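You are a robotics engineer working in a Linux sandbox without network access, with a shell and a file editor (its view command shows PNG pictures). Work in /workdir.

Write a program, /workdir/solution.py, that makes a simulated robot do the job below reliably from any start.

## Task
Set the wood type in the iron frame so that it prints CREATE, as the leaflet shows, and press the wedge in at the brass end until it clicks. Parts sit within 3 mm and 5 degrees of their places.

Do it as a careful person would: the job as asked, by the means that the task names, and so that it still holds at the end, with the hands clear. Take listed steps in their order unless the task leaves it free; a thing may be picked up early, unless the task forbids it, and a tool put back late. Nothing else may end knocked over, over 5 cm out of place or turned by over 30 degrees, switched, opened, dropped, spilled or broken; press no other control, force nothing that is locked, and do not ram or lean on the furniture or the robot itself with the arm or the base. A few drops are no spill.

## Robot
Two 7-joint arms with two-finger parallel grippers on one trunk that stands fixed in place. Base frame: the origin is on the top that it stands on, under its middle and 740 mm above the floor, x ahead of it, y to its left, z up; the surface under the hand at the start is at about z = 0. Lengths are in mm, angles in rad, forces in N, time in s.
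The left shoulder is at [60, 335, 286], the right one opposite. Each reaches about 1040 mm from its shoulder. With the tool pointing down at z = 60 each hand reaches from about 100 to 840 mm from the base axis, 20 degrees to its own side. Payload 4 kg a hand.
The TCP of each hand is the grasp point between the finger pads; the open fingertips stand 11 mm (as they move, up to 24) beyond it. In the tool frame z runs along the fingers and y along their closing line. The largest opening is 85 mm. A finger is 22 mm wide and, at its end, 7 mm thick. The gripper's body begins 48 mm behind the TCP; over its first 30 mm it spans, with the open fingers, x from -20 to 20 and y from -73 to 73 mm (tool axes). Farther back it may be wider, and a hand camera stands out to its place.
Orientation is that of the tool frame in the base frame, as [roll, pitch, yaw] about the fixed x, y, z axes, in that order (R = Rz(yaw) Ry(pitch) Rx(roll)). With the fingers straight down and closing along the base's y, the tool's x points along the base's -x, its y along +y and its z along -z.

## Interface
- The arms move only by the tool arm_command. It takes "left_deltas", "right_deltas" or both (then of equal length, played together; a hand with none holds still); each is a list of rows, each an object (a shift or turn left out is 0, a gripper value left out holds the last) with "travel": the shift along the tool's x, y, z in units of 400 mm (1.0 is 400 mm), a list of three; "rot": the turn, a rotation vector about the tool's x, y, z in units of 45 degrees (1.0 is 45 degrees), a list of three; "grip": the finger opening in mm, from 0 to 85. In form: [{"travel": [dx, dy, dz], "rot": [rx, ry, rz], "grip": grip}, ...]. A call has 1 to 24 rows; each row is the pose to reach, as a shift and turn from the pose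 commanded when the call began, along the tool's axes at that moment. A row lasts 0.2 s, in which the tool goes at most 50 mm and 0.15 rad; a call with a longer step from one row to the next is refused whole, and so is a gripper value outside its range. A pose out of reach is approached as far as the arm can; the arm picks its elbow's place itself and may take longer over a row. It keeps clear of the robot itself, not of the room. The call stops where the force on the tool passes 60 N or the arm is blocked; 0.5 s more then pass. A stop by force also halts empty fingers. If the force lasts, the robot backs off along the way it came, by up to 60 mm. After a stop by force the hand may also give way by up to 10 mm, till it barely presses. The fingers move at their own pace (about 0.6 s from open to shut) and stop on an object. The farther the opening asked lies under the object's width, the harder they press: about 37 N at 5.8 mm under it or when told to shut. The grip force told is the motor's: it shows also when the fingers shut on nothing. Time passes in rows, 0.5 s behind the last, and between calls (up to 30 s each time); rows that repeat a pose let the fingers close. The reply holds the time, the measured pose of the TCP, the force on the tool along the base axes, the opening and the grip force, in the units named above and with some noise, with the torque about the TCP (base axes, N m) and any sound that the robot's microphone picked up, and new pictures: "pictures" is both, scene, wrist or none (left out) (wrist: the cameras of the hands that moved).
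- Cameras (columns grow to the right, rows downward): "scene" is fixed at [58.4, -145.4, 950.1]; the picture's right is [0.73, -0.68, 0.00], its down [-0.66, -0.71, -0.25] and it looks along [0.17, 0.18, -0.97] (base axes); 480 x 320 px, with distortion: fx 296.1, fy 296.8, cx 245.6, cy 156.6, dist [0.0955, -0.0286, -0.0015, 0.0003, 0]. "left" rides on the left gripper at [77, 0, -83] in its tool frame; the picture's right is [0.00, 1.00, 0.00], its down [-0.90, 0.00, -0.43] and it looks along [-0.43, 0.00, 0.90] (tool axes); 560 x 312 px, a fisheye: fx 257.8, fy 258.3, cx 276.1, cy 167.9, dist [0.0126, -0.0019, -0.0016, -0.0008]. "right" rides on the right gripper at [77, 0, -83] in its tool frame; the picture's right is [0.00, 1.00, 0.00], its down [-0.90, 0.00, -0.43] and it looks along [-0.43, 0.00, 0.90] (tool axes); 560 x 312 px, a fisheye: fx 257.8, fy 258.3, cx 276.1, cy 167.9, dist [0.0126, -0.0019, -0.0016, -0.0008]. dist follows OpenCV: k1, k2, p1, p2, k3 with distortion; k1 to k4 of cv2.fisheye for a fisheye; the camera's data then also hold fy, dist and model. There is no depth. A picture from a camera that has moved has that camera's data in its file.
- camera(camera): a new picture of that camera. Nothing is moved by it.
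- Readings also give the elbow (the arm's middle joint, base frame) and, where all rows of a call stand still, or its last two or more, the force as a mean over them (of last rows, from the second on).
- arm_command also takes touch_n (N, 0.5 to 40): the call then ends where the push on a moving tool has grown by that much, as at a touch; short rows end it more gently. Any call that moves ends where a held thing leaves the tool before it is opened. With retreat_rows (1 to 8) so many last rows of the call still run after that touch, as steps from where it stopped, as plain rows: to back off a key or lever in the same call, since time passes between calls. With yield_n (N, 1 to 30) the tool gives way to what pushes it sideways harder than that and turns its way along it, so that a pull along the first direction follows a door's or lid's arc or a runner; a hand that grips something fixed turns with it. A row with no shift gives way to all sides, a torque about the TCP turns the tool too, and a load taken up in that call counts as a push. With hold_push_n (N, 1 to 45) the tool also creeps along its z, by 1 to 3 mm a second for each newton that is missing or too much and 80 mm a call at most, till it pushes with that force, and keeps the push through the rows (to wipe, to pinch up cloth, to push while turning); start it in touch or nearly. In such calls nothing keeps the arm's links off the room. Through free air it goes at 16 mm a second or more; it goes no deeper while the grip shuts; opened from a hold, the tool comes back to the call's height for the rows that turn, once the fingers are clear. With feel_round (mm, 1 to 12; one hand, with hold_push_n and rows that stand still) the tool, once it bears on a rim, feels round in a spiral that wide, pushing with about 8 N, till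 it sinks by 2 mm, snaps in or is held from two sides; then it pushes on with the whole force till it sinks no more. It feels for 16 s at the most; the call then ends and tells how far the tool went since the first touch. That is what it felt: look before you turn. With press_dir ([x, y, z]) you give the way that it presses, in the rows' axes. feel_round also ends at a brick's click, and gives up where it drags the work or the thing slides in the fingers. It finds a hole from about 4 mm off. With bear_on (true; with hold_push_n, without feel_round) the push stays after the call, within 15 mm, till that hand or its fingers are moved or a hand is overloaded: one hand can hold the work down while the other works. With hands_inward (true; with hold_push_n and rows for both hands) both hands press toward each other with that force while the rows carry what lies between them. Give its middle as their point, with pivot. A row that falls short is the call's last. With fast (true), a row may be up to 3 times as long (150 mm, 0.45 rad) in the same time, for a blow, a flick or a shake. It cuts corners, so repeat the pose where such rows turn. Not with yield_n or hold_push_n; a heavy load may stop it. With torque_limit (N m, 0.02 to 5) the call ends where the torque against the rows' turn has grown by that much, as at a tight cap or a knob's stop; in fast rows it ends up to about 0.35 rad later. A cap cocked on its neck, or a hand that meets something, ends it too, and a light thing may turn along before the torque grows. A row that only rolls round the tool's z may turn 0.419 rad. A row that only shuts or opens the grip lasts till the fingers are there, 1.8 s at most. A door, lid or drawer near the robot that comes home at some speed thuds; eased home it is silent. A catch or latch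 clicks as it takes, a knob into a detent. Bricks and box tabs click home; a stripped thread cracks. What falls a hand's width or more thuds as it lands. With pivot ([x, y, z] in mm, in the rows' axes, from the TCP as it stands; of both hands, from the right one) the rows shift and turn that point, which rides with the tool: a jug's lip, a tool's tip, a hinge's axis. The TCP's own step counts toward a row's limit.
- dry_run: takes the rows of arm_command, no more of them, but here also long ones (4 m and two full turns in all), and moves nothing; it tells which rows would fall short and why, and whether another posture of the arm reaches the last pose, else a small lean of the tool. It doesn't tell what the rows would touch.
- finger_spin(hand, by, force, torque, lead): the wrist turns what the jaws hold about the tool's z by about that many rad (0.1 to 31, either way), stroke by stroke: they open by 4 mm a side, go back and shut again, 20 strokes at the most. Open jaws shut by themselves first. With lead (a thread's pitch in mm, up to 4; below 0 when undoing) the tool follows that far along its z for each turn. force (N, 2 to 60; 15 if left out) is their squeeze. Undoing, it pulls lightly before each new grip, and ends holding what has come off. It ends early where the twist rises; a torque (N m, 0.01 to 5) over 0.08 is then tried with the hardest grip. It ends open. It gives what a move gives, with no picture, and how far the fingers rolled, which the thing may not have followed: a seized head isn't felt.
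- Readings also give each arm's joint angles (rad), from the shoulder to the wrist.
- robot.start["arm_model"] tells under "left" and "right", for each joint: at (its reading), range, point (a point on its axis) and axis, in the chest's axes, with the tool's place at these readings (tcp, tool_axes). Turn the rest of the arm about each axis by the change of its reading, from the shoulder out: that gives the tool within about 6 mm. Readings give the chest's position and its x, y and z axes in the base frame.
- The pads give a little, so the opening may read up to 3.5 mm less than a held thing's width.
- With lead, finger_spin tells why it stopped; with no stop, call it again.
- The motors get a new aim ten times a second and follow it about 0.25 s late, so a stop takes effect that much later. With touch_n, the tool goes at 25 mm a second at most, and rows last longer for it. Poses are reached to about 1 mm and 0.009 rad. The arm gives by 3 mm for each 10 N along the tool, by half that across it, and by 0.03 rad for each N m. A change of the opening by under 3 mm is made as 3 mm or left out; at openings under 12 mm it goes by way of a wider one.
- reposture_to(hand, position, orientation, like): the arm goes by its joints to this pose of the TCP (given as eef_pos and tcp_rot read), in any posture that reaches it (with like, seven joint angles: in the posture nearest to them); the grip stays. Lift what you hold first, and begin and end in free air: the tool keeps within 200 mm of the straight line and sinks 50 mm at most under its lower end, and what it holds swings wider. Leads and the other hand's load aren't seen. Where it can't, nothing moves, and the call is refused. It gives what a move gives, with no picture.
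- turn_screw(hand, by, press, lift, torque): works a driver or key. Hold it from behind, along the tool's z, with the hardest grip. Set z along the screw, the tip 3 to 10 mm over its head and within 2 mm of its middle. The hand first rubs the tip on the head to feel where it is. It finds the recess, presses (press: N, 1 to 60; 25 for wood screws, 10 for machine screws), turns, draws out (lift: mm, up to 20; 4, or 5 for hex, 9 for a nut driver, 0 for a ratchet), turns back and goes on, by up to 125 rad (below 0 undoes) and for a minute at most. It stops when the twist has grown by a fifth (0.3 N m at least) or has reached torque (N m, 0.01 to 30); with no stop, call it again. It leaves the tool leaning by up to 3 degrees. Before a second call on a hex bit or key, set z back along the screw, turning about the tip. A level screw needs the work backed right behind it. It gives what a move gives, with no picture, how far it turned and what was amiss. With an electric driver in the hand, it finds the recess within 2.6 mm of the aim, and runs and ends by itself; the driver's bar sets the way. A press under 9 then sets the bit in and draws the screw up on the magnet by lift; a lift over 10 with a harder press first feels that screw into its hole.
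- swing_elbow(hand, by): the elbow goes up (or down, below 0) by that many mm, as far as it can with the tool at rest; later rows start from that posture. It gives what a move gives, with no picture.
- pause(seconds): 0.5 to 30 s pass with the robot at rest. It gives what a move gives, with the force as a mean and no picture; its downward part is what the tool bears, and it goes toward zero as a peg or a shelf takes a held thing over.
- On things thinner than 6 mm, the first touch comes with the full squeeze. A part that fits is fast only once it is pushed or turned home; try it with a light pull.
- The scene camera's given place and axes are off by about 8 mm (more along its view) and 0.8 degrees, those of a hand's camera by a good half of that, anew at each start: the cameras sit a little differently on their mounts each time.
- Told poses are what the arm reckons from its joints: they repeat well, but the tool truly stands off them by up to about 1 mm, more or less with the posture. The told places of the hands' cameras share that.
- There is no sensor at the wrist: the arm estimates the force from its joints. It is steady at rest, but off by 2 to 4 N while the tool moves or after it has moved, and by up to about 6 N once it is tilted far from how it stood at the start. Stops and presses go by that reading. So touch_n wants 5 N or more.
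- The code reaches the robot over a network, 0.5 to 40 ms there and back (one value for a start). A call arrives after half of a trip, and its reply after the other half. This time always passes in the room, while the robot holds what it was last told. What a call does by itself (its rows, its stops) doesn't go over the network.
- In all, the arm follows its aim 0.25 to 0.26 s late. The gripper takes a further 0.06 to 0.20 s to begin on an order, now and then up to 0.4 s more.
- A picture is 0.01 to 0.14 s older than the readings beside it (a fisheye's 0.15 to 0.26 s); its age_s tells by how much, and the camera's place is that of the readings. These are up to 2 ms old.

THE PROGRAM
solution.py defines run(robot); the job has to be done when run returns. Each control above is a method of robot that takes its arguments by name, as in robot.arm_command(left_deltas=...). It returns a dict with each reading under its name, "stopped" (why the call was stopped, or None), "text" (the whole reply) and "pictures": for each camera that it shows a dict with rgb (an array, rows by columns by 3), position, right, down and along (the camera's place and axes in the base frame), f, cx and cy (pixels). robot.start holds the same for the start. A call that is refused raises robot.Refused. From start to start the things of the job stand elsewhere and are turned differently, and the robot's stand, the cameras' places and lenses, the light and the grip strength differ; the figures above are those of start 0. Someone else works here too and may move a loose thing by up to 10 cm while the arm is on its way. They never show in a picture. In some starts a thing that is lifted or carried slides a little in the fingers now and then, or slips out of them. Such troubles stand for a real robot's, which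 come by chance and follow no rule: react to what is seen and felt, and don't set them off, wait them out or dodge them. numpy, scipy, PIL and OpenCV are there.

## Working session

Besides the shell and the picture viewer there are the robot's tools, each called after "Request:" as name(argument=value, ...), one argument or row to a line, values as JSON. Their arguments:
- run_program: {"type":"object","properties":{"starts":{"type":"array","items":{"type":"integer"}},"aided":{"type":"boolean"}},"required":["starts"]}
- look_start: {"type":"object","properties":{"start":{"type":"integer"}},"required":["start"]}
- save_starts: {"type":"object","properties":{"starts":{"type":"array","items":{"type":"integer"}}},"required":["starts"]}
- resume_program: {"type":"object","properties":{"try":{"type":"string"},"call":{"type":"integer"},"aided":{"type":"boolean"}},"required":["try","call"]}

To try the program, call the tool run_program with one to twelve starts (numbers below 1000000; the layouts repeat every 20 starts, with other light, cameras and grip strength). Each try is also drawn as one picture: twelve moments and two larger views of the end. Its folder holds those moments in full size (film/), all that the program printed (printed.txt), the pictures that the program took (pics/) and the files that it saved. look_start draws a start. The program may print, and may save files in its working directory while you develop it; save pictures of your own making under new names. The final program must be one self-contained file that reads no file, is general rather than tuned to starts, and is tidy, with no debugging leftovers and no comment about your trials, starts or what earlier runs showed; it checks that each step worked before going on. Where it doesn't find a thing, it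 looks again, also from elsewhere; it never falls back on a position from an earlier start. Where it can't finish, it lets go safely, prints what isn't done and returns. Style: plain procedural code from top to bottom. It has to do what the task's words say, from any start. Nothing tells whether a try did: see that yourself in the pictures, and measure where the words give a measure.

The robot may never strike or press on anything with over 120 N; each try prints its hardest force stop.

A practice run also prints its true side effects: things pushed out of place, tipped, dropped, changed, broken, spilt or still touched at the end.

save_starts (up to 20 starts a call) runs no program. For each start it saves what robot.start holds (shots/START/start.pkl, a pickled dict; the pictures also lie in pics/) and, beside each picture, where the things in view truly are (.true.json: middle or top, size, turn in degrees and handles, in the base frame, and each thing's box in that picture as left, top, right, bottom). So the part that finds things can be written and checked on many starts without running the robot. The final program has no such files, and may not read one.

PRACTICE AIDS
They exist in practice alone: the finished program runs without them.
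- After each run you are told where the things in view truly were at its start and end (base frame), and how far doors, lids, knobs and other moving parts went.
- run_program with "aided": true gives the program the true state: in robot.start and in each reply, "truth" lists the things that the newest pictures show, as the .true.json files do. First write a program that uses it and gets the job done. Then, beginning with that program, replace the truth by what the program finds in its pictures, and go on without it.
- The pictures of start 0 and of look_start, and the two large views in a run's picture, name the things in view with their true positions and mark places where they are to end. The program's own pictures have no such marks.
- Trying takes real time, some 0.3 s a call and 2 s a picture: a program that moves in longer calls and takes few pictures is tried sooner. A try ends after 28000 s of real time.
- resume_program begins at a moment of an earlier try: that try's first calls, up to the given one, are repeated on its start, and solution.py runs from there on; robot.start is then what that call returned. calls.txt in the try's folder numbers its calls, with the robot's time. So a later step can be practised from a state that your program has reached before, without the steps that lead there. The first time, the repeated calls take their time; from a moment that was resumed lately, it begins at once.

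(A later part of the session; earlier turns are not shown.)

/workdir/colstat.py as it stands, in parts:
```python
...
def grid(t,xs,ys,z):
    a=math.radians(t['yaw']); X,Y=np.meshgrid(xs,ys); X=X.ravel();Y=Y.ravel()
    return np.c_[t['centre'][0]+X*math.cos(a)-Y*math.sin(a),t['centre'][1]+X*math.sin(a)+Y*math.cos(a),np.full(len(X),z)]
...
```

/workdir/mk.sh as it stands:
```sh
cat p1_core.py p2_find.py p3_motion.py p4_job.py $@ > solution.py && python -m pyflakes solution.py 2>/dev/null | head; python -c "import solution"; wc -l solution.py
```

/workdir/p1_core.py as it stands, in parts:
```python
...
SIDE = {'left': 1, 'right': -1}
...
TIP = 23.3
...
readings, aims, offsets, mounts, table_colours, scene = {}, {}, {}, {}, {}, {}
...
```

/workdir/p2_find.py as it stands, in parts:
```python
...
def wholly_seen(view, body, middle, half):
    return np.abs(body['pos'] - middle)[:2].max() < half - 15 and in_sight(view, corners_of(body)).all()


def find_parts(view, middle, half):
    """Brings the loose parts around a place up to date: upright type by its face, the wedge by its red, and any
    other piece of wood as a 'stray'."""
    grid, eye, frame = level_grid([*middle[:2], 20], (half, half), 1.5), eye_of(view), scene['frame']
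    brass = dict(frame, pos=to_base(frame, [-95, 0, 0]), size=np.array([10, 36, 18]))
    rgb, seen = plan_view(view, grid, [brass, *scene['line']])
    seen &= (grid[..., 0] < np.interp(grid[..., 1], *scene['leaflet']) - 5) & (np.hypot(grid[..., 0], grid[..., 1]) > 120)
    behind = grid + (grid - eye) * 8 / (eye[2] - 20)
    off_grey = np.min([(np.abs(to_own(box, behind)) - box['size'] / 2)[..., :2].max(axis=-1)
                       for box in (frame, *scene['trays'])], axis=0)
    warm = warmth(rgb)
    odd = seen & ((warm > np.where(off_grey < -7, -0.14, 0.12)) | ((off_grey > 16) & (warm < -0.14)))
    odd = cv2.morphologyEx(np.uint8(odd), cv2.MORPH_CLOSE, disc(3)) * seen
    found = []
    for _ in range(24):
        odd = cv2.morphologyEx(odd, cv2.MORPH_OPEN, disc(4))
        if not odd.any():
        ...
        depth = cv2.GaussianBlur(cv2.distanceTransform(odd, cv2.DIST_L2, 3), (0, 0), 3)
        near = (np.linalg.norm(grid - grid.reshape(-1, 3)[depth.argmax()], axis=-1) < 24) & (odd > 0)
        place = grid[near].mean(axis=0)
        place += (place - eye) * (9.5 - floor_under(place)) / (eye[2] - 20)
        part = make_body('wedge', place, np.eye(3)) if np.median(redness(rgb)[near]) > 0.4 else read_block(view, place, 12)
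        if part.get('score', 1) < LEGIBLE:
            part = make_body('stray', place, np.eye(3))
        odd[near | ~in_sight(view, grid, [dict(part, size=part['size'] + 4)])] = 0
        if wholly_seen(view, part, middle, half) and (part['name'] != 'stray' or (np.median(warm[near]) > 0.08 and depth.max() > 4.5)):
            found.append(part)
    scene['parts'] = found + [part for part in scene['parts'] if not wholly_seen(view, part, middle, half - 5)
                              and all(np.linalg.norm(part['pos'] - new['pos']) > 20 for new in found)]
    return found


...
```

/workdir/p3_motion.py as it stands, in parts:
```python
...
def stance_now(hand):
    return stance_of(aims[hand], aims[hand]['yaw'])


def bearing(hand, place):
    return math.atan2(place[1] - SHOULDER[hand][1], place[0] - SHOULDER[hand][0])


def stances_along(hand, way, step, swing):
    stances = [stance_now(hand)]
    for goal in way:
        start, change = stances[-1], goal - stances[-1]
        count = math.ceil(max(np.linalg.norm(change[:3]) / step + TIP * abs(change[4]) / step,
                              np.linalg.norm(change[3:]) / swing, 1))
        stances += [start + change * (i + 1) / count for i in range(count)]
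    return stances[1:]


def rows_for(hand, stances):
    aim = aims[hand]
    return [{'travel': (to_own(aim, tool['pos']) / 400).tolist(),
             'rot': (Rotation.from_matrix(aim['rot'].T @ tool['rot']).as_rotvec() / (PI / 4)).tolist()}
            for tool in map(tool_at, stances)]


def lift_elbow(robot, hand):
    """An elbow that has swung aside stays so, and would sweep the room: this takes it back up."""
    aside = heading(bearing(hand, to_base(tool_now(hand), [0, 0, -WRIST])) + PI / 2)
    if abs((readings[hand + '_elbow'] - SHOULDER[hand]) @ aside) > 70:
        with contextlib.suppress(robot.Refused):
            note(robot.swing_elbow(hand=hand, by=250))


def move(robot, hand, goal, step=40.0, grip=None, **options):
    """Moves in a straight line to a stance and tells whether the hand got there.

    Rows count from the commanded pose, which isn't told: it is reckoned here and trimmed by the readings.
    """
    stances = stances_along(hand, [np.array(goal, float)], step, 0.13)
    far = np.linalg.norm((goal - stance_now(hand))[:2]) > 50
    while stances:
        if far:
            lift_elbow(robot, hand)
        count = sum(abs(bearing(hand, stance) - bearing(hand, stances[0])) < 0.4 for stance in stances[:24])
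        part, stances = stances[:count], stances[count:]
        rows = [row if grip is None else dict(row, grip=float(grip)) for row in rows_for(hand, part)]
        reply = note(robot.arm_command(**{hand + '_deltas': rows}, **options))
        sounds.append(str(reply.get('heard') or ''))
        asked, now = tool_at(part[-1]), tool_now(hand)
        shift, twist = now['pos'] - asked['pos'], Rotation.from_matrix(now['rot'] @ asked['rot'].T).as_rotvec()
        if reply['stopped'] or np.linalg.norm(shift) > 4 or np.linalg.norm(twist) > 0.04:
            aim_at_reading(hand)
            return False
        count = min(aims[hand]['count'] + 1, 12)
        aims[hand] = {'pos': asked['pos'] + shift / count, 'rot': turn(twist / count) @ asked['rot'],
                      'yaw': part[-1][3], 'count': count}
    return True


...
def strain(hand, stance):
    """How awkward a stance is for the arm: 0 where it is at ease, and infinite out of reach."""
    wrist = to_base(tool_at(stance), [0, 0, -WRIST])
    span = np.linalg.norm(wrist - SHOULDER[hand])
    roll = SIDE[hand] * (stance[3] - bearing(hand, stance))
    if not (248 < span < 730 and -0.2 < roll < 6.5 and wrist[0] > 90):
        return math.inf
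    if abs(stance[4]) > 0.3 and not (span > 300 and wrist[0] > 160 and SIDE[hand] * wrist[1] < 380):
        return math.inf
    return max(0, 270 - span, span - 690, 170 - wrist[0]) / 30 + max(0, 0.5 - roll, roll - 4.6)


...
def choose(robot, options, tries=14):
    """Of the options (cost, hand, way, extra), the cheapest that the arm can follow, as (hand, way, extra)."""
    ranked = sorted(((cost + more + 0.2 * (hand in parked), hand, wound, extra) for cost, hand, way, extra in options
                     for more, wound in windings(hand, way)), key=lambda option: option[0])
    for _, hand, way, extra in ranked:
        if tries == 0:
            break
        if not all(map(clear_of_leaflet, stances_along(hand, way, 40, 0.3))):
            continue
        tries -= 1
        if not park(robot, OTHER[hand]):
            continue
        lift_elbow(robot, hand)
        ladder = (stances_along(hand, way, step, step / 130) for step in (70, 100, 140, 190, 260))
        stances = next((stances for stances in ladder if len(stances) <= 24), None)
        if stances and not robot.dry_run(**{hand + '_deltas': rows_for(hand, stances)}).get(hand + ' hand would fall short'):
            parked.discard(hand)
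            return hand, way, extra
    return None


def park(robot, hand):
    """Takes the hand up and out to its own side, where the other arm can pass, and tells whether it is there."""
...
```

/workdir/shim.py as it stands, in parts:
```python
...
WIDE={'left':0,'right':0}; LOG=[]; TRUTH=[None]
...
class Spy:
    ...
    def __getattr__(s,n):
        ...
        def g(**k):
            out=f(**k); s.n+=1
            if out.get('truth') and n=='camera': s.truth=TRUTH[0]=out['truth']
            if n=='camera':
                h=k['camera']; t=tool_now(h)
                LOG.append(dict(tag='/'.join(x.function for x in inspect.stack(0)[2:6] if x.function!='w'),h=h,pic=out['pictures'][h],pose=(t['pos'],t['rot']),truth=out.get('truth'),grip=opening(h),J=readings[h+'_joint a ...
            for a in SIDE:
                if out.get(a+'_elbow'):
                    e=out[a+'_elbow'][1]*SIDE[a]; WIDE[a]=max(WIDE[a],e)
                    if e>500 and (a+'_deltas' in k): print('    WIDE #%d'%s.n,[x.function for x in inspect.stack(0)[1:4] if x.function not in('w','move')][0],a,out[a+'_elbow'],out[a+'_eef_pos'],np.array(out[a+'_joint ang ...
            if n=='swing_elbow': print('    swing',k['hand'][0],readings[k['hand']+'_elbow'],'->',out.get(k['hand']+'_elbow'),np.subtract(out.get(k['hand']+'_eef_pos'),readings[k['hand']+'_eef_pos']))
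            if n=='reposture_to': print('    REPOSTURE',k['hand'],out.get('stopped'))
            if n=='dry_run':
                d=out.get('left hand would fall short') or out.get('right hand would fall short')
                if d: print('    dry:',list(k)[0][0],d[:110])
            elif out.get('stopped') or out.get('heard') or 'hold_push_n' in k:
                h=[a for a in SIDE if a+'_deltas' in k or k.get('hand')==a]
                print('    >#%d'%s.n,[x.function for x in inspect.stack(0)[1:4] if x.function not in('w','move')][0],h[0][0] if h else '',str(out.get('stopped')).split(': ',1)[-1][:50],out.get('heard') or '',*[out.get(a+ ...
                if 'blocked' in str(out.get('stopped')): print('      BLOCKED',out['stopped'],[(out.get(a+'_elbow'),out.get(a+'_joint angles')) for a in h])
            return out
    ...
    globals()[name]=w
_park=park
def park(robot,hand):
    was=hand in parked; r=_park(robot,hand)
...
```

View /workdir/tmp/a.png

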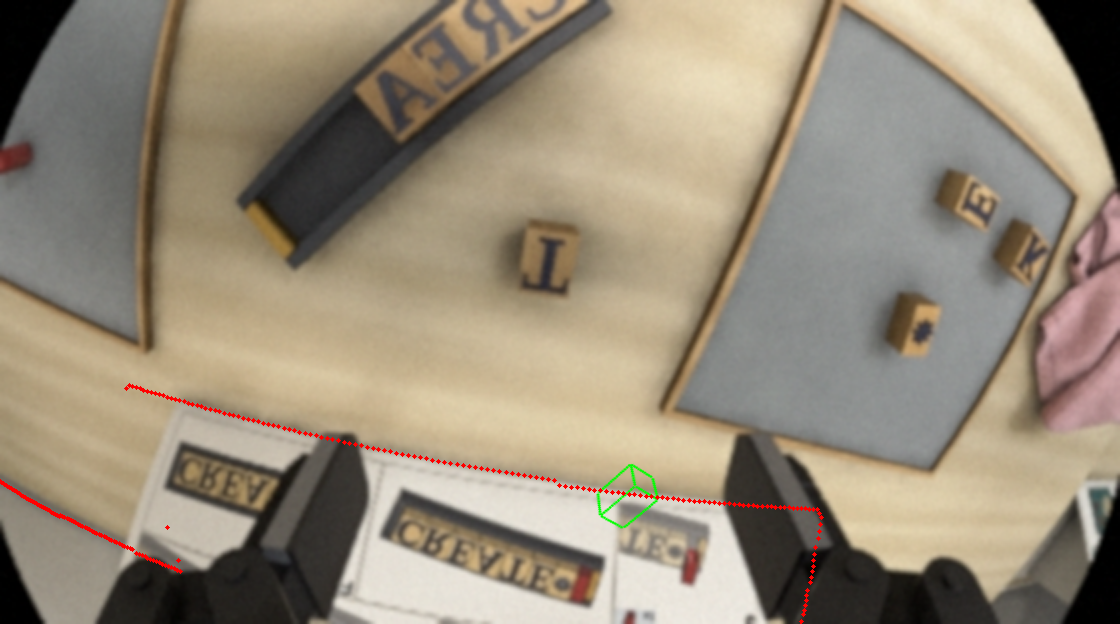

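```bash
cd /workdir && python - <<'E'
s=open('p2_find.py').read()
s=s.replace("""    seen &= (grid[..., 0] < np.interp(grid[..., 1], *scene['leaflet']) - 5) & (np.hypot(grid[..., 0], grid[..., 1]) > 120)
    behind = grid + (grid - eye) * 8 / (eye[2] - 20)
""","""    behind, on_top = (grid + (grid - eye) * drop / (eye[2] - 20) for drop in (8, 20))
    seen &= (on_top[..., 0] < np.interp(on_top[..., 1], *scene['leaflet']) - 5) & (np.hypot(grid[..., 0], grid[..., 1]) > 120)
""")
s=s.replace("""        if wholly_seen(view, part, middle, half) and (part['name'] != 'stray' or (np.median(warm[near]) > 0.08 and depth.max() > 4.5)):
""","""        solid = np.percentile(warm[near], 85) > 0.1 if part['name'] != 'stray' else np.median(warm[near]) > 0.08 and depth.max() > 4.5
        if solid and wholly_seen(view, part, middle, half):
""")
open('p2_find.py','w').write(s)

s=open('p3_motion.py').read()
a=s.index('def stances_along'); b=s.index('def rows_for')
s=s[:a]+'''def is_far(start, goal):
    return np.linalg.norm((goal - start)[:2]) > 50 or abs(goal[3] - start[3]) > 0.5


def stances_along(hand, way, step, swing):
    """Stances a step apart. A hand that leans far comes upright to travel: else its wrist may flip over."""
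    stances = [stance_now(hand)]
    for stop in way:
        ends = [end * [1, 1, 1, 1, 0] for end in (stances[-1], stop) if abs(end[4]) > 0.3 and is_far(stances[-1], stop)]
        for goal in (*ends, stop):
            start, change = stances[-1], goal - stances[-1]
            count = math.ceil(max(np.linalg.norm(change[:3]) / step + TIP * abs(change[4]) / step,
                                  np.linalg.norm(change[3:]) / swing, 1))
            stances += [start + change * (i + 1) / count for i in range(count)]
    return stances[1:]


'''+s[b:]
s=s.replace("""    far = np.linalg.norm((goal - stance_now(hand))[:2]) > 50
    while stances:
        if far:
            lift_elbow(robot, hand)
        count = sum(abs(bearing(hand, stance) - bearing(hand, stances[0])) < 0.4 for stance in stances[:24])
""","""    far = is_far(stance_now(hand), goal)
    while stances:
        most = 24
        if far:
            lift_elbow(robot, hand)
            most = 2 if SIDE[hand] * readings[hand + '_elbow'][1] > 400 else 12
        count = sum(abs(bearing(hand, stance) - bearing(hand, stances[0])) < 0.4 for stance in stances[:most])
""")
s=s.replace("-0.2 < roll < 6.5","0.15 < roll < 6.5")
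s=s.replace('''as (hand, way, extra)."""
    ranked''','''as (hand, way, extra)."""
    for hand in SIDE:
        if abs(readings[hand + '_joint angles'][4]) > 1.9:
            park(robot, hand)
    ranked''')
open('p3_motion.py','w').write(s)

s=open('shim.py').read()
s=s.replace("_park=park\n","""_move=move
def move(robot,hand,goal,*a,**k):
    n=len(STOPS); r=_move(robot,hand,goal,*a,**k)
    if not r and n==len(STOPS): print('    SHORT #%d'%robot.n,inspect.stack(0)[1].function,hand,np.array(goal),stance_now(hand),np.array(readings[hand+'_joint angles']),readings[hand+'_elbow'])
    return r
_park=park
""").replace("WIDE={","STOPS=[]; WIDE={").replace("            if n=='dry_run':\n","            if out.get('stopped'): STOPS.append(s.n)\n            if n=='dry_run':\n").replace("not in('w','move')","not in('w','move','_move')")
open('shim.py','w').write(s)
E
cat > rep.sh <<'E'
# short report of runs: sh rep.sh 015
for d in runs/$1_start*; do echo "== $d"; grep -v swing $d/printed.txt | grep -v "fit \|^  line\|advance\|dry:\|seat True\|^  pick \[\|plan_setting [lr]\|find_parts\|setbacks 0\|locate_frame True\|^\.\.\.\|press_wedge True" | cut -c1-${2:-150} | head -${3:-45}; done
E
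sh mk.sh shim.py
```

```text
1284 solution.py
```

Request:
run_program(
  starts=[2,7,16,0,1,4,6,8],
  aided=true,
)

```text
start 2: the program ran to its end; ended at 547 s after 469 calls; force stops 0; side effects: none; picture: runs/015_start2/film.png
truly, at the start (base frame, mm): iron type frame middle [228.0, 1.0, 9.0], turned 110.0 degrees; letter c block middle [215.0, -226.0, 17.0], turned -77.0 degrees; letter r block middle [293.0, 179.0, 17.0], turned -101.0 degrees; letter e block middle [212.0, 250.0, 17.0], turned -1.0 degrees; letter a block middle [213.0, 178.0, 17.0], turned -87.0 degrees; letter t block middle [293.0, -219.0, 17.0], turned 89.0 degrees; letter e block middle [225.0, -297.0, 17.0], turned -95.0 degrees; flower block middle [294.0, 251.0, 17.0], turned -76.0 degrees; red wedge middle [303.0, -290.0, 16.0], turned -75.0 degrees; word stamp leaflet middle [545.0, -11.0, 133.0], turned -89.0 degrees; letter tray middle [274.0, 249.0, 6.0], turned -91.0 degrees; wedge tray middle [283.0, -289.0, 6.0], turned -83.0 degrees; letter k block middle [219.0, 320.0, 17.0], turned -98.0 degrees; letter n block middle [231.0, -367.0, 17.0], turned -74.0 degrees
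truly, at the end (base frame, mm): iron type frame middle [160.0, -40.0, 9.0], turned 116.0 degrees; letter c block middle [125.0, 31.0, 20.0], turned 116.0 degrees; letter r block middle [137.0, 8.0, 20.0], turned 116.0 degrees; letter e block middle [179.0, -79.0, 20.0], turned 116.0 degrees; letter a block middle [158.0, -35.0, 20.0], turned 116.0 degrees; letter t block middle [169.0, -59.0, 20.0], turned 116.0 degrees; letter e block middle [147.0, -13.0, 20.0], turned 116.0 degrees; flower block middle [189.0, -98.0, 20.0], turned -64.0 degrees; red wedge middle [196.0, -114.0, 19.0], turned -64.0 degrees; pink t-shirt middle [265.0, 557.0, 22.0], its own corners (two of the hem, then the upper outer ends) [[288.0, 507.0, 3.0], [259.0, 561.0, 2.0], [327.0, 590.0, 1.0], [150.0, 513.0, 2.0]], the middle of its top edge [230.0, 602.0, 2.0], 22% lying open; letter n block middle [231.0, -367.0, 17.0], turned -74.0 degrees
 [ 1.3 -0.3  1.3  1.5  0.2  1.7  1.3]
  examine wedge(302.8 -291.2 16.5 106° m0.72)
     truth red wedge [303.0, -290.0, 16.0] -75.0 tilt 0
  plan_setting right [ 304.5 -297.4   14.    -1.3    0. ] -> [ 198.3 -119.9   16.    -1.1   -0. ] gap 47
     fit pick wedge [0.8 0. ] -0.6° m0.89
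  pick [ 304.2 -296.7   14.    -1.3    0. ]
     fit seat wedge [ 0.8 -1.1] 0.0° m0.67
     fit seat frame [0.2 0.1] -0.1° m0.97
  seat True
     fit check_line frame [-0.1 -0.1] 0.1° m0.83
  line C+0 R+0 E-1 A-0 T-1 E-1 f-1 w-0
  advance True
    >#456 press_wedge r None snap [199.3, -119.2, 52.6] [-2.0, 0.5, 23.5] 25
    SHORT #457 rise right [ 197.9 -119.    70.    -1.1    0. ] [ 197.8 -119.3   61.6   -1.1    0. ] [ 1.   0.3  0.1  2.4 -0.   0.4  1.1] [134.0, -220.0, 685.0]
  press_wedge True
     fit check_line frame [ 0.  -0.1] -0.0° m0.79
  line C+0 R+0 E-1 A-0 T-1 E-1 f-1 w-0
    swing park right True [-0.   0.   0.4  1.5  0.   1.7  1.6]
CREATE is set and the wedge has clicked.
pictures 53 cpu 9 widest elbow {'left': 460.0, 'right': 518.1}
..........................................................................................................................................................................................................................................................................................................................................................................................................................................................................................................................................................................................................................................................................................................................................................................................................................................................................................................................................................................................................................................................................................................................................................................................................................................................................................................................................................................................................................................................................................................

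start 7: the program ran to its end; ended at 532 s after 460 calls; force stops 0; side effects: none; picture: runs/015_start7/film.png
truly, at the start (base frame, mm): iron type frame middle [372.0, 108.0, 9.0], turned -20.0 degrees; letter c block middle [295.0, -143.0, 17.0], turned -87.0 degrees; letter r block middle [362.0, 258.0, 17.0], turned -92.0 degrees; letter e block middle [271.0, 317.0, 17.0], turned 8.0 degrees; letter a block middle [283.0, 246.0, 17.0], turned -78.0 degrees; letter t block middle [373.0, -148.0, 17.0], turned 79.0 degrees; letter e block middle [294.0, -215.0, 17.0], turned -105.0 degrees; flower block middle [352.0, 330.0, 17.0], turned -67.0 degrees; red wedge middle [372.0, -220.0, 16.0], turned -85.0 degrees; word stamp leaflet middle [612.0, 17.0, 133.0], turned -89.0 degrees; wedge tray middle [352.0, -215.0, 6.0], turned -93.0 degrees; letter tray middle [333.0, 325.0, 6.0], turned -82.0 degrees; letter n block middle [289.0, -285.0, 17.0], turned -84.0 degrees; letter k block middle [268.0, 387.0, 17.0], turned -89.0 degrees; pink t-shirt middle [315.0, 607.0, 22.0], its own corners (two of the hem, then the upper outer ends) [[338.0, 556.0, 3.0], [309.0, 611.0, 2.0], [377.0, 639.0, 1.0], [200.0, 563.0, 2.0]], the middle of its top edge [280.0, 652.0, 2.0], 22% lying open
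truly, at the end (base frame, mm): iron type frame middle [372.0, 108.0, 9.0], turned -20.0 degrees; letter c block middle [446.0, 82.0, 20.0], turned -20.0 degrees; letter r block middle [423.0, 90.0, 20.0], turned -20.0 degrees; letter e block middle [400.0, 98.0, 20.0], turned -20.0 degrees; letter a block middle [377.0, 107.0, 20.0], turned -20.0 degrees; letter t block middle [353.0, 116.0, 20.0], turned -20.0 degrees; letter e block middle [331.0, 124.0, 20.0], turned -20.0 degrees; flower block middle [311.0, 131.0, 20.0], turned -20.0 degrees; red wedge middle [294.0, 137.0, 19.0], turned 160.0 degrees; letter k block middle [268.0, 387.0, 17.0], turned -89.0 degrees; pink t-shirt middle [315.0, 607.0, 22.0], its own corners (two of the hem, then the upper outer ends) [[338.0, 556.0, 3.0], [309.0, 611.0, 2.0], [377.0, 639.0, 1.0], [200.0, 563.0, 2.0]], the middle of its top edge [280.0, 652.0, 2.0], 22% lying open; letter tray middle [333.0, 325.0, 6.0], turned -82.0 degrees
 0
  plan_setting right [ 373.  -226.1   14.    -1.5    0. ] -> [290.1 139.1  16.   -3.5  -0. ] gap 47
     fit pick wedge [ 0.1 -0.2] -0.4° m0.92
  pick [ 373.1 -226.    14.    -1.5    0. ]
     fit seat wedge [-1.5  0. ] 0.0° m0.59
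     fit seat frame [0.  0.2] 0.0° m0.97
  seat True
    swing r [103.0, -38.0, 586.0] -> [159.0, -68.9, 601.0] [ 0.1 -0.3 -0.8]
     fit check_line frame [-0.  -0.3] 0.0° m0.83
  line C-0 R+0 E+0 A-1 T-1 E-1 f-1 w+0
  advance True
    swing r [283.2, -122.0, 576.0] -> [241.9, -104.9, 592.0] [0.3 0.1 0.7]
    >#448 press_wedge r None snap [289.6, 140.6, 52.7] [-2.4, -5.6, 24.5] 25
    SHORT #449 rise right [291.4 140.5  70.   -0.4  -0. ] [290.6 138.6  55.8  -0.4  -0. ] [ 0.9  0.8 -0.4  1.5  0.3  0.9  1.4] [246.9, -100.1, 585.2]
  press_wedge True
     fit check_line frame [-0.1 -0.1] -0.1° m0.86
  line C+0 R-0 E-0 A-0 T-1 E-1 f-1 w+0
    swing park right True [ 0.1 -0.   0.5  1.5  0.   1.7  1.6]
CREATE is set and the wedge has clicked.
pictures 58 cpu 19 widest elbow {'left': 415.9, 'right': 356.0}
..........................................................................................................................................................................................................................................................................................................................................................................................................................................................................................................................................................................................................................................................................................................................................................................................................................................................................................................................................................................................................................................................................................................................................................................................................................................................................................................................................................................................................................................................................................................

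start 16: the program ran to its end; ended at 602 s after 490 calls; force stops 0; side effects: none; picture: runs/015_start16/film.png
truly, at the start (base frame, mm): iron type frame middle [287.0, 76.0, 9.0], turned 138.0 degrees; letter c block middle [291.0, -153.0, 17.0], turned -94.0 degrees; letter r block middle [351.0, 235.0, 17.0], turned -99.0 degrees; letter e block middle [268.0, 303.0, 17.0], turned 1.0 degrees; letter a block middle [271.0, 231.0, 17.0], turned -85.0 degrees; letter t block middle [368.0, -169.0, 17.0], turned 72.0 degrees; letter e block middle [280.0, -224.0, 17.0], turned -112.0 degrees; flower block middle [350.0, 307.0, 17.0], turned -74.0 degrees; red wedge middle [357.0, -240.0, 16.0], turned -92.0 degrees; wedge tray middle [338.0, -233.0, 6.0], turned -100.0 degrees; word stamp leaflet middle [613.0, 79.0, 133.0], turned -90.0 degrees; letter tray middle [330.0, 305.0, 6.0], turned -89.0 degrees; letter n block middle [266.0, -293.0, 17.0], turned -91.0 degrees; letter k block middle [272.0, 374.0, 17.0], turned -96.0 degrees; pink t-shirt middle [315.0, 607.0, 22.0], its own corners (two of the hem, then the upper outer ends) [[338.0, 557.0, 3.0], [309.0, 611.0, 2.0], [377.0, 640.0, 1.0], [200.0, 563.0, 2.0]], the middle of its top edge [280.0, 652.0, 2.0], 22% lying open
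truly, at the end (base frame, mm): iron type frame middle [287.0, 77.0, 9.0], turned 138.0 degrees; letter c block middle [229.0, 129.0, 20.0], turned 138.0 degrees; letter r block middle [248.0, 112.0, 20.0], turned 138.0 degrees; letter e block middle [266.0, 96.0, 20.0], turned 138.0 degrees; letter a block middle [284.0, 80.0, 20.0], turned 138.0 degrees; letter t block middle [303.0, 63.0, 20.0], turned 138.0 degrees; letter e block middle [320.0, 47.0, 20.0], turned 138.0 degrees; flower block middle [336.0, 33.0, 20.0], turned -42.0 degrees; red wedge middle [349.0, 21.0, 19.0], turned -42.0 degrees; letter k block middle [272.0, 374.0, 17.0], turned -96.0 degrees; pink t-shirt middle [315.0, 607.0, 22.0], its own corners (two of the hem, then the upper outer ends) [[338.0, 557.0, 3.0], [309.0, 611.0, 2.0], [377.0, 640.0, 1.0], [200.0, 563.0, 2.0]], the middle of its top edge [280.0, 652.0, 2.0], 22% lying open
ng park left True [ 0.3 -0.   0.7  1.5  0.   1.7  1.6]
  examine wedge(356.6 -239.3 14.8 88° m0.74)
     truth red wedge [357.0, -240.0, 16.0] -92.0 tilt 0
  plan_setting right [ 356.3 -245.8   14.    -1.6    0. ] -> [352.3  17.9  16.   -0.7  -0. ] gap 47
     fit pick wedge [ 0.7 -0.1] 0.4° m0.84
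  pick [ 356.5 -245.1   14.    -1.6    0. ]
     fit seat wedge [1.3 0.9] 0.0° m0.70
     fit seat frame [-0.1 -0.3] -0.1° m0.97
  seat True
     fit check_line frame [0.1 0.2] 0.1° m0.84
  line C-0 R-0 E-1 A-0 T-1 E-1 f-1 w+0
  advance True
    >#477 press_wedge r None snap [351.6, 16.5, 52.7] [-1.4, -6.3, 26.0] 25
    SHORT #478 rise right [352.8  18.2  70.   -0.7  -0. ] [351.6  18.9  58.1  -0.7  -0. ] [ 0.8  0.6 -0.1  1.8  0.1  0.7  1.5] [231.2, -150.9, 625.8]
  press_wedge True
     fit check_line frame [ 0.1 -0. ] -0.0° m0.86
  line C-0 R-0 E-1 A-0 T-1 E-1 f-1 w+0
    swing park right True [ 0.9 -0.1  1.2  1.5  0.1  1.7  1.5]
CREATE is set and the wedge has clicked.
pictures 59 cpu 38 widest elbow {'left': 438.8, 'right': 405.0}
..........................................................................................................................................................................................................................................................................................................................................................................................................................................................................................................................................................................................................................................................................................................................................................................................................................................................................................................................................................................................................................................................................................................................................................................................................................................................................................................................................................................................................................................................................................................

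start 0: the program ran to its end; ended at 437 s after 385 calls; force stops 0; side effects: none; picture: runs/015_start0/film.png
truly, at the start (base frame, mm): iron type frame middle [239.0, -23.0, 9.0], turned -20.0 degrees; letter c block middle [223.0, -156.0, 17.0], turned -87.0 degrees; letter r block middle [320.0, 230.0, 17.0], turned -96.0 degrees; letter e block middle [233.0, 295.0, 17.0], turned 4.0 degrees; letter a block middle [240.0, 223.0, 17.0], turned -82.0 degrees; letter t block middle [301.0, -163.0, 17.0], turned 79.0 degrees; letter e block middle [221.0, -228.0, 17.0], turned -105.0 degrees; flower block middle [315.0, 302.0, 17.0], turned -71.0 degrees; red wedge middle [299.0, -235.0, 16.0], turned -85.0 degrees; word stamp leaflet middle [549.0, -75.0, 133.0], turned -95.0 degrees; wedge tray middle [279.0, -229.0, 6.0], turned -93.0 degrees; letter n block middle [215.0, -298.0, 17.0], turned -84.0 degrees; letter tray middle [295.0, 299.0, 6.0], turned -86.0 degrees; letter k block middle [234.0, 365.0, 17.0], turned -93.0 degrees
truly, at the end (base frame, mm): iron type frame middle [239.0, -23.0, 9.0], turned -20.0 degrees; letter c block middle [313.0, -50.0, 20.0], turned -20.0 degrees; letter r block middle [289.0, -42.0, 20.0], turned -20.0 degrees; letter e block middle [197.0, -9.0, 20.0], turned -20.0 degrees; letter a block middle [244.0, -25.0, 20.0], turned -20.0 degrees; letter t block middle [219.0, -17.0, 20.0], turned -20.0 degrees; letter e block middle [267.0, -34.0, 20.0], turned -20.0 degrees; flower block middle [178.0, -2.0, 20.0], turned 160.0 degrees; red wedge middle [161.0, 4.0, 19.0], turned 160.0 degrees; pink t-shirt middle [265.0, 557.0, 22.0], its own corners (two of the hem, then the upper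 outer ends) [[288.0, 507.0, 3.0], [259.0, 561.0, 2.0], [327.0, 590.0, 1.0], [150.0, 513.0, 2.0]], the middle of its top edge [230.0, 602.0, 2.0], 22% lying open; letter k block middle [234.0, 365.0, 17.0], turned -93.0 degrees
ilt 0
  plan_setting right [ 299.3 -239.9   14.    -1.5    0. ] -> [155.7   7.5  16.   -3.5  -0. ] gap 47
     fit pick wedge [0.6 0.3] -0.6° m0.87
  pick [ 298.8 -239.3   14.    -1.5    0. ]
    swing r [117.8, -170.9, 671.0] -> [133.1, -188.1, 674.9] [ 0.4 -0.2  0.2]
    swing r [24.9, -113.0, 645.0] -> [74.0, -136.9, 659.2] [ 0.1 -0.3  0. ]
     fit seat wedge [-2.   0.1] 0.0° m0.51
     fit seat frame [-0.  -0.1] -0.1° m0.97
  seat True
     fit check_line frame [0.7 0.2] 0.1° m0.85
  line C-0 R+0 E-1 A-0 T-1 E-1 f-1 w-0
  advance True
    >#373 press_wedge r None snap [158.0, 6.6, 52.7] [-1.3, -4.5, 25.4] 25
    SHORT #374 rise right [157.8   7.8  70.   -0.3  -0. ] [156.7   7.1  60.2  -0.3   0. ] [ 1.1  0.5 -0.3  2.1  0.2  0.6  1.3] [157.0, -161.9, 658.9]
  press_wedge True
     fit check_line frame [0.2 0. ] -0.0° m0.85
  line C-0 R-0 E-1 A-0 T-1 E-1 f-2 w+0
    swing park right True [ 0.6 -0.   1.   1.5  0.   1.7  1.6]
CREATE is set and the wedge has clicked.
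pictures 46 cpu 8 widest elbow {'left': 446.9, 'right': 432.0}
..........................................................................................................................................................................................................................................................................................................................................................................................................................................................................................................................................................................................................................................................................................................................................................................................................................................................................................................................................................................................................................................................................................................................................................................................................................................................................................................................................................................................................................................................................................................

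start 1: the program ran to its end; ended at 533 s after 440 calls; force stops 0; side effects: none; picture: runs/015_start1/film.png
truly, at the start (base frame, mm): iron type frame middle [305.0, 68.0, 9.0], turned -169.0 degrees; letter c block middle [265.0, -168.0, 17.0], turned -86.0 degrees; letter r block middle [356.0, 270.0, 17.0], turned -102.0 degrees; letter e block middle [276.0, 343.0, 17.0], turned -2.0 degrees; letter a block middle [276.0, 271.0, 17.0], turned -88.0 degrees; letter t block middle [343.0, -172.0, 17.0], turned 80.0 degrees; letter e block middle [265.0, -240.0, 17.0], turned -104.0 degrees; flower block middle [358.0, 342.0, 17.0], turned -77.0 degrees; red wedge middle [342.0, -244.0, 16.0], turned -84.0 degrees; word stamp leaflet middle [592.0, 105.0, 133.0], turned -87.0 degrees; letter tray middle [338.0, 341.0, 6.0], turned -92.0 degrees; wedge tray middle [323.0, -240.0, 6.0], turned -92.0 degrees; letter k block middle [284.0, 413.0, 17.0], turned -99.0 degrees; letter n block middle [260.0, -310.0, 17.0], turned -83.0 degrees
truly, at the end (base frame, mm): iron type frame middle [304.0, 68.0, 9.0], turned -169.0 degrees; letter c block middle [228.0, 52.0, 20.0], turned -169.0 degrees; letter r block middle [252.0, 58.0, 20.0], turned -169.0 degrees; letter e block middle [276.0, 63.0, 20.0], turned -169.0 degrees; letter a block middle [300.0, 67.0, 20.0], turned -169.0 degrees; letter t block middle [325.0, 72.0, 20.0], turned -169.0 degrees; letter e block middle [348.0, 77.0, 20.0], turned -169.0 degrees; flower block middle [368.0, 81.0, 20.0], turned -169.0 degrees; red wedge middle [386.0, 84.0, 19.0], turned 12.0 degrees; letter k block middle [284.0, 413.0, 17.0], turned -99.0 degrees; pink t-shirt middle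 [315.0, 607.0, 22.0], its own corners (two of the hem, then the upper outer ends) [[338.0, 556.0, 3.0], [309.0, 611.0, 2.0], [377.0, 639.0, 1.0], [200.0, 563.0, 2.0]], the middle of its top edge [280.0, 652.0, 2.0], 22% lying open; letter tray middle [338.0, 341.0, 6.0], turned -92.0 degrees; letter n block middle [260.0, -310.0, 17.0], turned -83.0 degrees
42.6 -245.3 16.5 97° m0.71)
     truth red wedge [342.0, -244.0, 16.0] -84.0 tilt 0
  plan_setting right [ 343.4 -251.7   14.    -1.4    0. ] -> [391.7  84.   16.    0.2  -0. ] gap 47
     fit pick wedge [0.5 0.1] -0.3° m0.94
  pick [ 343.2 -251.2   14.    -1.5    0. ]
     fit seat wedge [-1.3 -0.2] 0.0° m0.61
     fit seat frame [-0.2 -0. ] 0.1° m0.98
  seat True
     fit check_line frame [0.5 0.2] 0.1° m0.85
  line C-0 R-0 E-1 A+0 T+0 E-1 f-1 w+0
  advance True
    swing r [184.1, -62.9, 586.9] -> [202.0, -78.9, 592.0] [-0.3  0.1  0.1]
    >#428 press_wedge r None snap [391.5, 87.0, 52.7] [-6.2, -6.0, 26.2] 25
    SHORT #429 rise right [390.9  85.2  70.   -2.9  -0. ] [390.4  84.4  56.4  -2.9  -0. ] [ 1.1  0.8  0.3  1.5 -0.3  0.9 -0.5] [204.1, -71.0, 584.9]
  press_wedge True
     fit check_line frame [0.2 0.1] 0.0° m0.86
  line C-0 R-0 E-1 A-1 T+0 E-1 f-1 w+0
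    swing park right True [ 0.1 -0.   0.5  1.5  0.   1.7  1.6]
CREATE is set and the wedge has clicked.
pictures 54 cpu 18 widest elbow {'left': 423.1, 'right': 424.1}
..........................................................................................................................................................................................................................................................................................................................................................................................................................................................................................................................................................................................................................................................................................................................................................................................................................................................................................................................................................................................................................................................................................................................................................................................................................................................................................................................................................................................................................................................................................................

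start 4: the program ran to its end; ended at 509 s after 431 calls; force stops 0; side effects: none; picture: runs/015_start4/film.png
truly, at the start (base frame, mm): iron type frame middle [278.0, 43.0, 9.0], turned -142.0 degrees; letter c block middle [272.0, -120.0, 17.0], turned -88.0 degrees; letter r block middle [364.0, 211.0, 17.0], turned -95.0 degrees; letter e block middle [276.0, 274.0, 17.0], turned 5.0 degrees; letter a block middle [284.0, 203.0, 17.0], turned -81.0 degrees; letter t block middle [350.0, -128.0, 17.0], turned 78.0 degrees; letter e block middle [268.0, -192.0, 17.0], turned -106.0 degrees; flower block middle [358.0, 283.0, 17.0], turned -70.0 degrees; red wedge middle [346.0, -200.0, 16.0], turned -86.0 degrees; word stamp leaflet middle [605.0, -34.0, 133.0], turned -92.0 degrees; wedge tray middle [326.0, -194.0, 6.0], turned -94.0 degrees; letter n block middle [261.0, -261.0, 17.0], turned -85.0 degrees; letter tray middle [338.0, 279.0, 6.0], turned -85.0 degrees; letter k block middle [277.0, 345.0, 17.0], turned -92.0 degrees
truly, at the end (base frame, mm): iron type frame middle [278.0, 43.0, 9.0], turned -142.0 degrees; letter c block middle [217.0, -5.0, 20.0], turned -142.0 degrees; letter r block middle [236.0, 10.0, 20.0], turned -142.0 degrees; letter e block middle [255.0, 25.0, 20.0], turned -142.0 degrees; letter a block middle [275.0, 40.0, 20.0], turned -142.0 degrees; letter t block middle [295.0, 55.0, 20.0], turned -142.0 degrees; letter e block middle [314.0, 69.0, 20.0], turned -142.0 degrees; flower block middle [330.0, 82.0, 20.0], turned -142.0 degrees; red wedge middle [344.0, 93.0, 19.0], turned 38.0 degrees; letter k block middle [277.0, 345.0, 17.0], turned -92.0 degrees; pink t-shirt middle [315.0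, 607.0, 22.0], its own corners (two of the hem, then the upper outer ends) [[338.0, 556.0, 3.0], [309.0, 611.0, 2.0], [377.0, 639.0, 1.0], [200.0, 563.0, 2.0]], the middle of its top edge [280.0, 652.0, 2.0], 22% lying open
-198.7 16.5 94° m0.69)
     truth red wedge [346.0, -200.0, 16.0] -86.0 tilt 0
  plan_setting right [ 347.  -205.2   14.    -1.5    0. ] -> [348.8  97.9  16.    0.7  -0. ] gap 47
     fit pick wedge [ 0.8 -0.3] -0.3° m0.86
  pick [ 347.2 -204.4   14.    -1.5    0. ]
     fit seat wedge [-0.9 -0.9] 0.0° m0.54
     fit seat frame [-0.1  0.2] -0.2° m0.97
  seat True
     fit check_line frame [-0.   0.4] 0.0° m0.85
  line C-0 R+0 E+0 A+0 T-1 E-1 f-1 w+0
  advance True
    swing r [150.0, -58.9, 595.0] -> [160.9, -67.2, 599.0] [0.1 0.1 0.3]
    >#418 press_wedge r None snap [347.7, 97.7, 52.6] [-5.0, -6.7, 24.1] 25
    SHORT #419 rise right [348.8  97.7  70.   -2.5   0. ] [348.7  97.4  56.4  -2.5   0. ] [ 1.2  0.8  0.4  1.6 -0.4  0.9 -0. ] [163.0, -59.0, 591.0]
  press_wedge True
     fit check_line frame [ 0.1 -0.4] -0.0° m0.91
  line C-0 R+0 E-1 A+0 T-1 E-1 f-1 w+0
    swing park right True [ 0.3 -0.   0.7  1.5  0.   1.7  1.6]
CREATE is set and the wedge has clicked.
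pictures 54 cpu 17 widest elbow {'left': 450.0, 'right': 454.0}
..........................................................................................................................................................................................................................................................................................................................................................................................................................................................................................................................................................................................................................................................................................................................................................................................................................................................................................................................................................................................................................................................................................................................................................................................................................................................................................................................................................................................................................................................................................................

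start 6: the program ran to its end; ended at 487 s after 400 calls; force stops 0; side effects: none; picture: runs/015_start6/film.png
truly, at the start (base frame, mm): iron type frame middle [292.0, 65.0, 9.0], turned 88.0 degrees; letter c block middle [268.0, -176.0, 17.0], turned -82.0 degrees; letter r block middle [360.0, 275.0, 17.0], turned -95.0 degrees; letter e block middle [273.0, 337.0, 17.0], turned 5.0 degrees; letter a block middle [281.0, 266.0, 17.0], turned -81.0 degrees; letter t block middle [346.0, -176.0, 17.0], turned 84.0 degrees; letter e block middle [272.0, -248.0, 17.0], turned -100.0 degrees; flower block middle [354.0, 346.0, 17.0], turned -70.0 degrees; red wedge middle [350.0, -248.0, 16.0], turned -80.0 degrees; word stamp leaflet middle [584.0, 39.0, 133.0], turned -90.0 degrees; letter tray middle [334.0, 343.0, 6.0], turned -85.0 degrees; wedge tray middle [330.0, -244.0, 6.0], turned -88.0 degrees; letter k block middle [272.0, 407.0, 17.0], turned -92.0 degrees; letter n block middle [272.0, -318.0, 17.0], turned -79.0 degrees; pink t-shirt middle [315.0, 607.0, 22.0], its own corners (two of the hem, then the upper outer ends) [[338.0, 557.0, 3.0], [309.0, 611.0, 2.0], [377.0, 640.0, 1.0], [200.0, 563.0, 2.0]], the middle of its top edge [280.0, 652.0, 2.0], 22% lying open
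truly, at the end (base frame, mm): iron type frame middle [292.0, 65.0, 9.0], turned 88.0 degrees; letter c block middle [295.0, 144.0, 20.0], turned 88.0 degrees; letter r block middle [294.0, 119.0, 20.0], turned 88.0 degrees; letter e block middle [293.0, 95.0, 20.0], turned 88.0 degrees; letter a block middle [292.0, 70.0, 20.0], turned 88.0 degrees; letter t block middle [292.0, 44.0, 20.0], turned 88.0 degrees; letter e block middle [291.0, 21.0, 20.0], turned 88.0 degrees; flower block middle [291.0, 0.0, 20.0], turned -92.0 degrees; red wedge middle [290.0, -18.0, 19.0], turned -92.0 degrees; letter k block middle [272.0, 407.0, 17.0], turned -92.0 degrees; pink t-shirt middle [315.0, 607.0, 22.0], its own corners (two of the hem, then the upper outer ends) [[338.0, 557.0, 3.0], [309.0, 611.0, 2.0], [377.0, 640.0, 1.0], [200.0, 563.0, 2.0]], the middle of its top edge [280.0, 652.0, 2.0], 22% lying open; letter tray middle [334.0, 343.0, 6.0], turned -85.0 degrees; letter n block middle [272.0, -318.0, 17.0], turned -79.0 degrees
5 -22.7  16.   -1.6  -0. ] gap 47
     fit pick wedge [0.2 0.1] -0.7° m0.88
  pick [ 351.2 -253.    14.    -1.4    0. ]
     fit seat wedge [-0.5  0.4] 0.0° m0.67
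     fit seat frame [0.  0.3] 0.0° m0.96
  seat True
    swing r [115.0, -120.1, 646.1] -> [135.0, -136.9, 651.9] [0.2 0.1 0.1]
    swing r [63.1, -75.0, 620.0] -> [131.9, -124.1, 645.9] [0.1 0.3 0. ]
     fit check_line frame [0.5 0.2] -0.0° m0.79
  line C-0 R-0 E-1 A-0 T-1 E-1 f-1 w+0
  advance True
    >#386 press_wedge r None snap [289.6, -20.8, 52.8] [-3.2, -3.1, 24.4] 25
    SHORT #387 rise right [290.7 -21.1  70.   -1.6   0. ] [290.6 -21.1  59.7  -1.6   0. ] [ 0.8  0.5 -0.1  2.   0.1  0.6  0.5] [204.8, -179.0, 650.9]
  press_wedge True
     fit check_line frame [ 0.2 -0.3] 0.0° m0.81
  line C-0 R-0 E-1 A-1 T-1 E-1 f-2 w+0
    swing r [27.2, -413.1, 697.0] -> [24.9, -380.0, 702.0] [ 0.7  0.8 -0.1]
    swing park right True [ 1.2 -0.2  1.3  1.5  0.2  1.7  1.4]
CREATE is set and the wedge has clicked.
pictures 47 cpu 13 widest elbow {'left': 469.1, 'right': 431.1}
..........................................................................................................................................................................................................................................................................................................................................................................................................................................................................................................................................................................................................................................................................................................................................................................................................................................................................................................................................................................................................................................................................................................................................................................................................................................................................................................................................................................................................................................................................................................

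start 8: the program ran to its end; ended at 698 s after 568 calls; force stops 0; side effects: none; picture: runs/015_start8/film.png
truly, at the start (base frame, mm): iron type frame middle [260.0, 60.0, 9.0], turned 59.0 degrees; letter c block middle [271.0, -182.0, 17.0], turned -76.0 degrees; letter r block middle [359.0, 266.0, 17.0], turned -104.0 degrees; letter e block middle [281.0, 341.0, 17.0], turned -4.0 degrees; letter a block middle [279.0, 269.0, 17.0], turned -90.0 degrees; letter t block middle [348.0, -173.0, 17.0], turned 90.0 degrees; letter e block middle [283.0, -253.0, 17.0], turned -94.0 degrees; flower block middle [363.0, 338.0, 17.0], turned -79.0 degrees; red wedge middle [361.0, -244.0, 16.0], turned -74.0 degrees; letter tray middle [343.0, 337.0, 6.0], turned -94.0 degrees; word stamp leaflet middle [603.0, 26.0, 133.0], turned -92.0 degrees; letter k block middle [291.0, 411.0, 17.0], turned -101.0 degrees; wedge tray middle [340.0, -243.0, 6.0], turned -82.0 degrees; letter n block middle [291.0, -323.0, 17.0], turned -73.0 degrees
truly, at the end (base frame, mm): iron type frame middle [260.0, 60.0, 9.0], turned 59.0 degrees; letter c block middle [300.0, 127.0, 20.0], turned 59.0 degrees; letter r block middle [287.0, 106.0, 20.0], turned 59.0 degrees; letter e block middle [237.0, 22.0, 20.0], turned 59.0 degrees; letter a block middle [262.0, 64.0, 20.0], turned 59.0 degrees; letter t block middle [249.0, 42.0, 20.0], turned 59.0 degrees; letter e block middle [275.0, 85.0, 20.0], turned 59.0 degrees; flower block middle [226.0, 4.0, 20.0], turned -121.0 degrees; red wedge middle [217.0, -11.0, 19.0], turned -121.0 degrees; letter k block middle [291.0, 411.0, 17.0], turned -101.0 degrees; letter n block middle [291.0, -323.0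, 17.0], turned -73.0 degrees; pink t-shirt middle [315.0, 607.0, 22.0], its own corners (two of the hem, then the upper outer ends) [[338.0, 556.0, 3.0], [309.0, 611.0, 2.0], [377.0, 639.0, 1.0], [200.0, 563.0, 2.0]], the middle of its top edge [280.0, 652.0, 2.0], 22% lying open; letter tray middle [343.0, 337.0, 6.0], turned -94.0 degrees
ark left True [ 0.  -0.   0.4  1.5  0.   1.7  1.6]
  examine wedge(360.2 -243.0 16.5 107° m0.81)
     truth red wedge [361.0, -244.0, 16.0] -74.0 tilt 0
  plan_setting right [ 362.  -249.2   14.    -1.3    0. ] -> [214.2 -15.   16.   -2.1  -0. ] gap 47
     fit pick wedge [0.  0.1] -0.3° m0.90
  pick [ 361.9 -249.2   14.    -1.3    0. ]
     fit seat wedge [-1.4  0.9] 0.0° m0.61
     fit seat frame [-0.4  0.2] 0.1° m0.98
  seat True
     fit check_line frame [ 0.5 -0.1] -0.1° m0.86
  line C-0 R-0 E-1 A-1 T-1 E-1 f-1 w+0
  advance True
    >#555 press_wedge r None snap [213.8, -15.0, 53.0] [-2.1, -7.0, 24.6] 25
    SHORT #556 rise right [214.7 -14.3  70.   -2.1   0. ] [214.6 -13.9  60.1  -2.1   0. ] [ 1.4  0.5  0.3  2.1 -0.3  0.6  0.2] [104.9, -142.1, 659.0]
  press_wedge True
     fit check_line frame [-0.1 -0.1] 0.1° m0.82
  line C-0 R+0 E-1 A-1 T-1 E-1 f-1 w+0
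    swing park right True [ 0.3 -0.   0.7  1.5  0.   1.7  1.6]
CREATE is set and the wedge has clicked.
pictures 67 cpu 30 widest elbow {'left': 431.9, 'right': 440.0}
..........................................................................................................................................................................................................................................................................................................................................................................................................................................................................................................................................................................................................................................................................................................................................................................................................................................................................................................................................................................................................................................................................................................................................................................................................................................................................................................................................................................................................................................................................................................
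```

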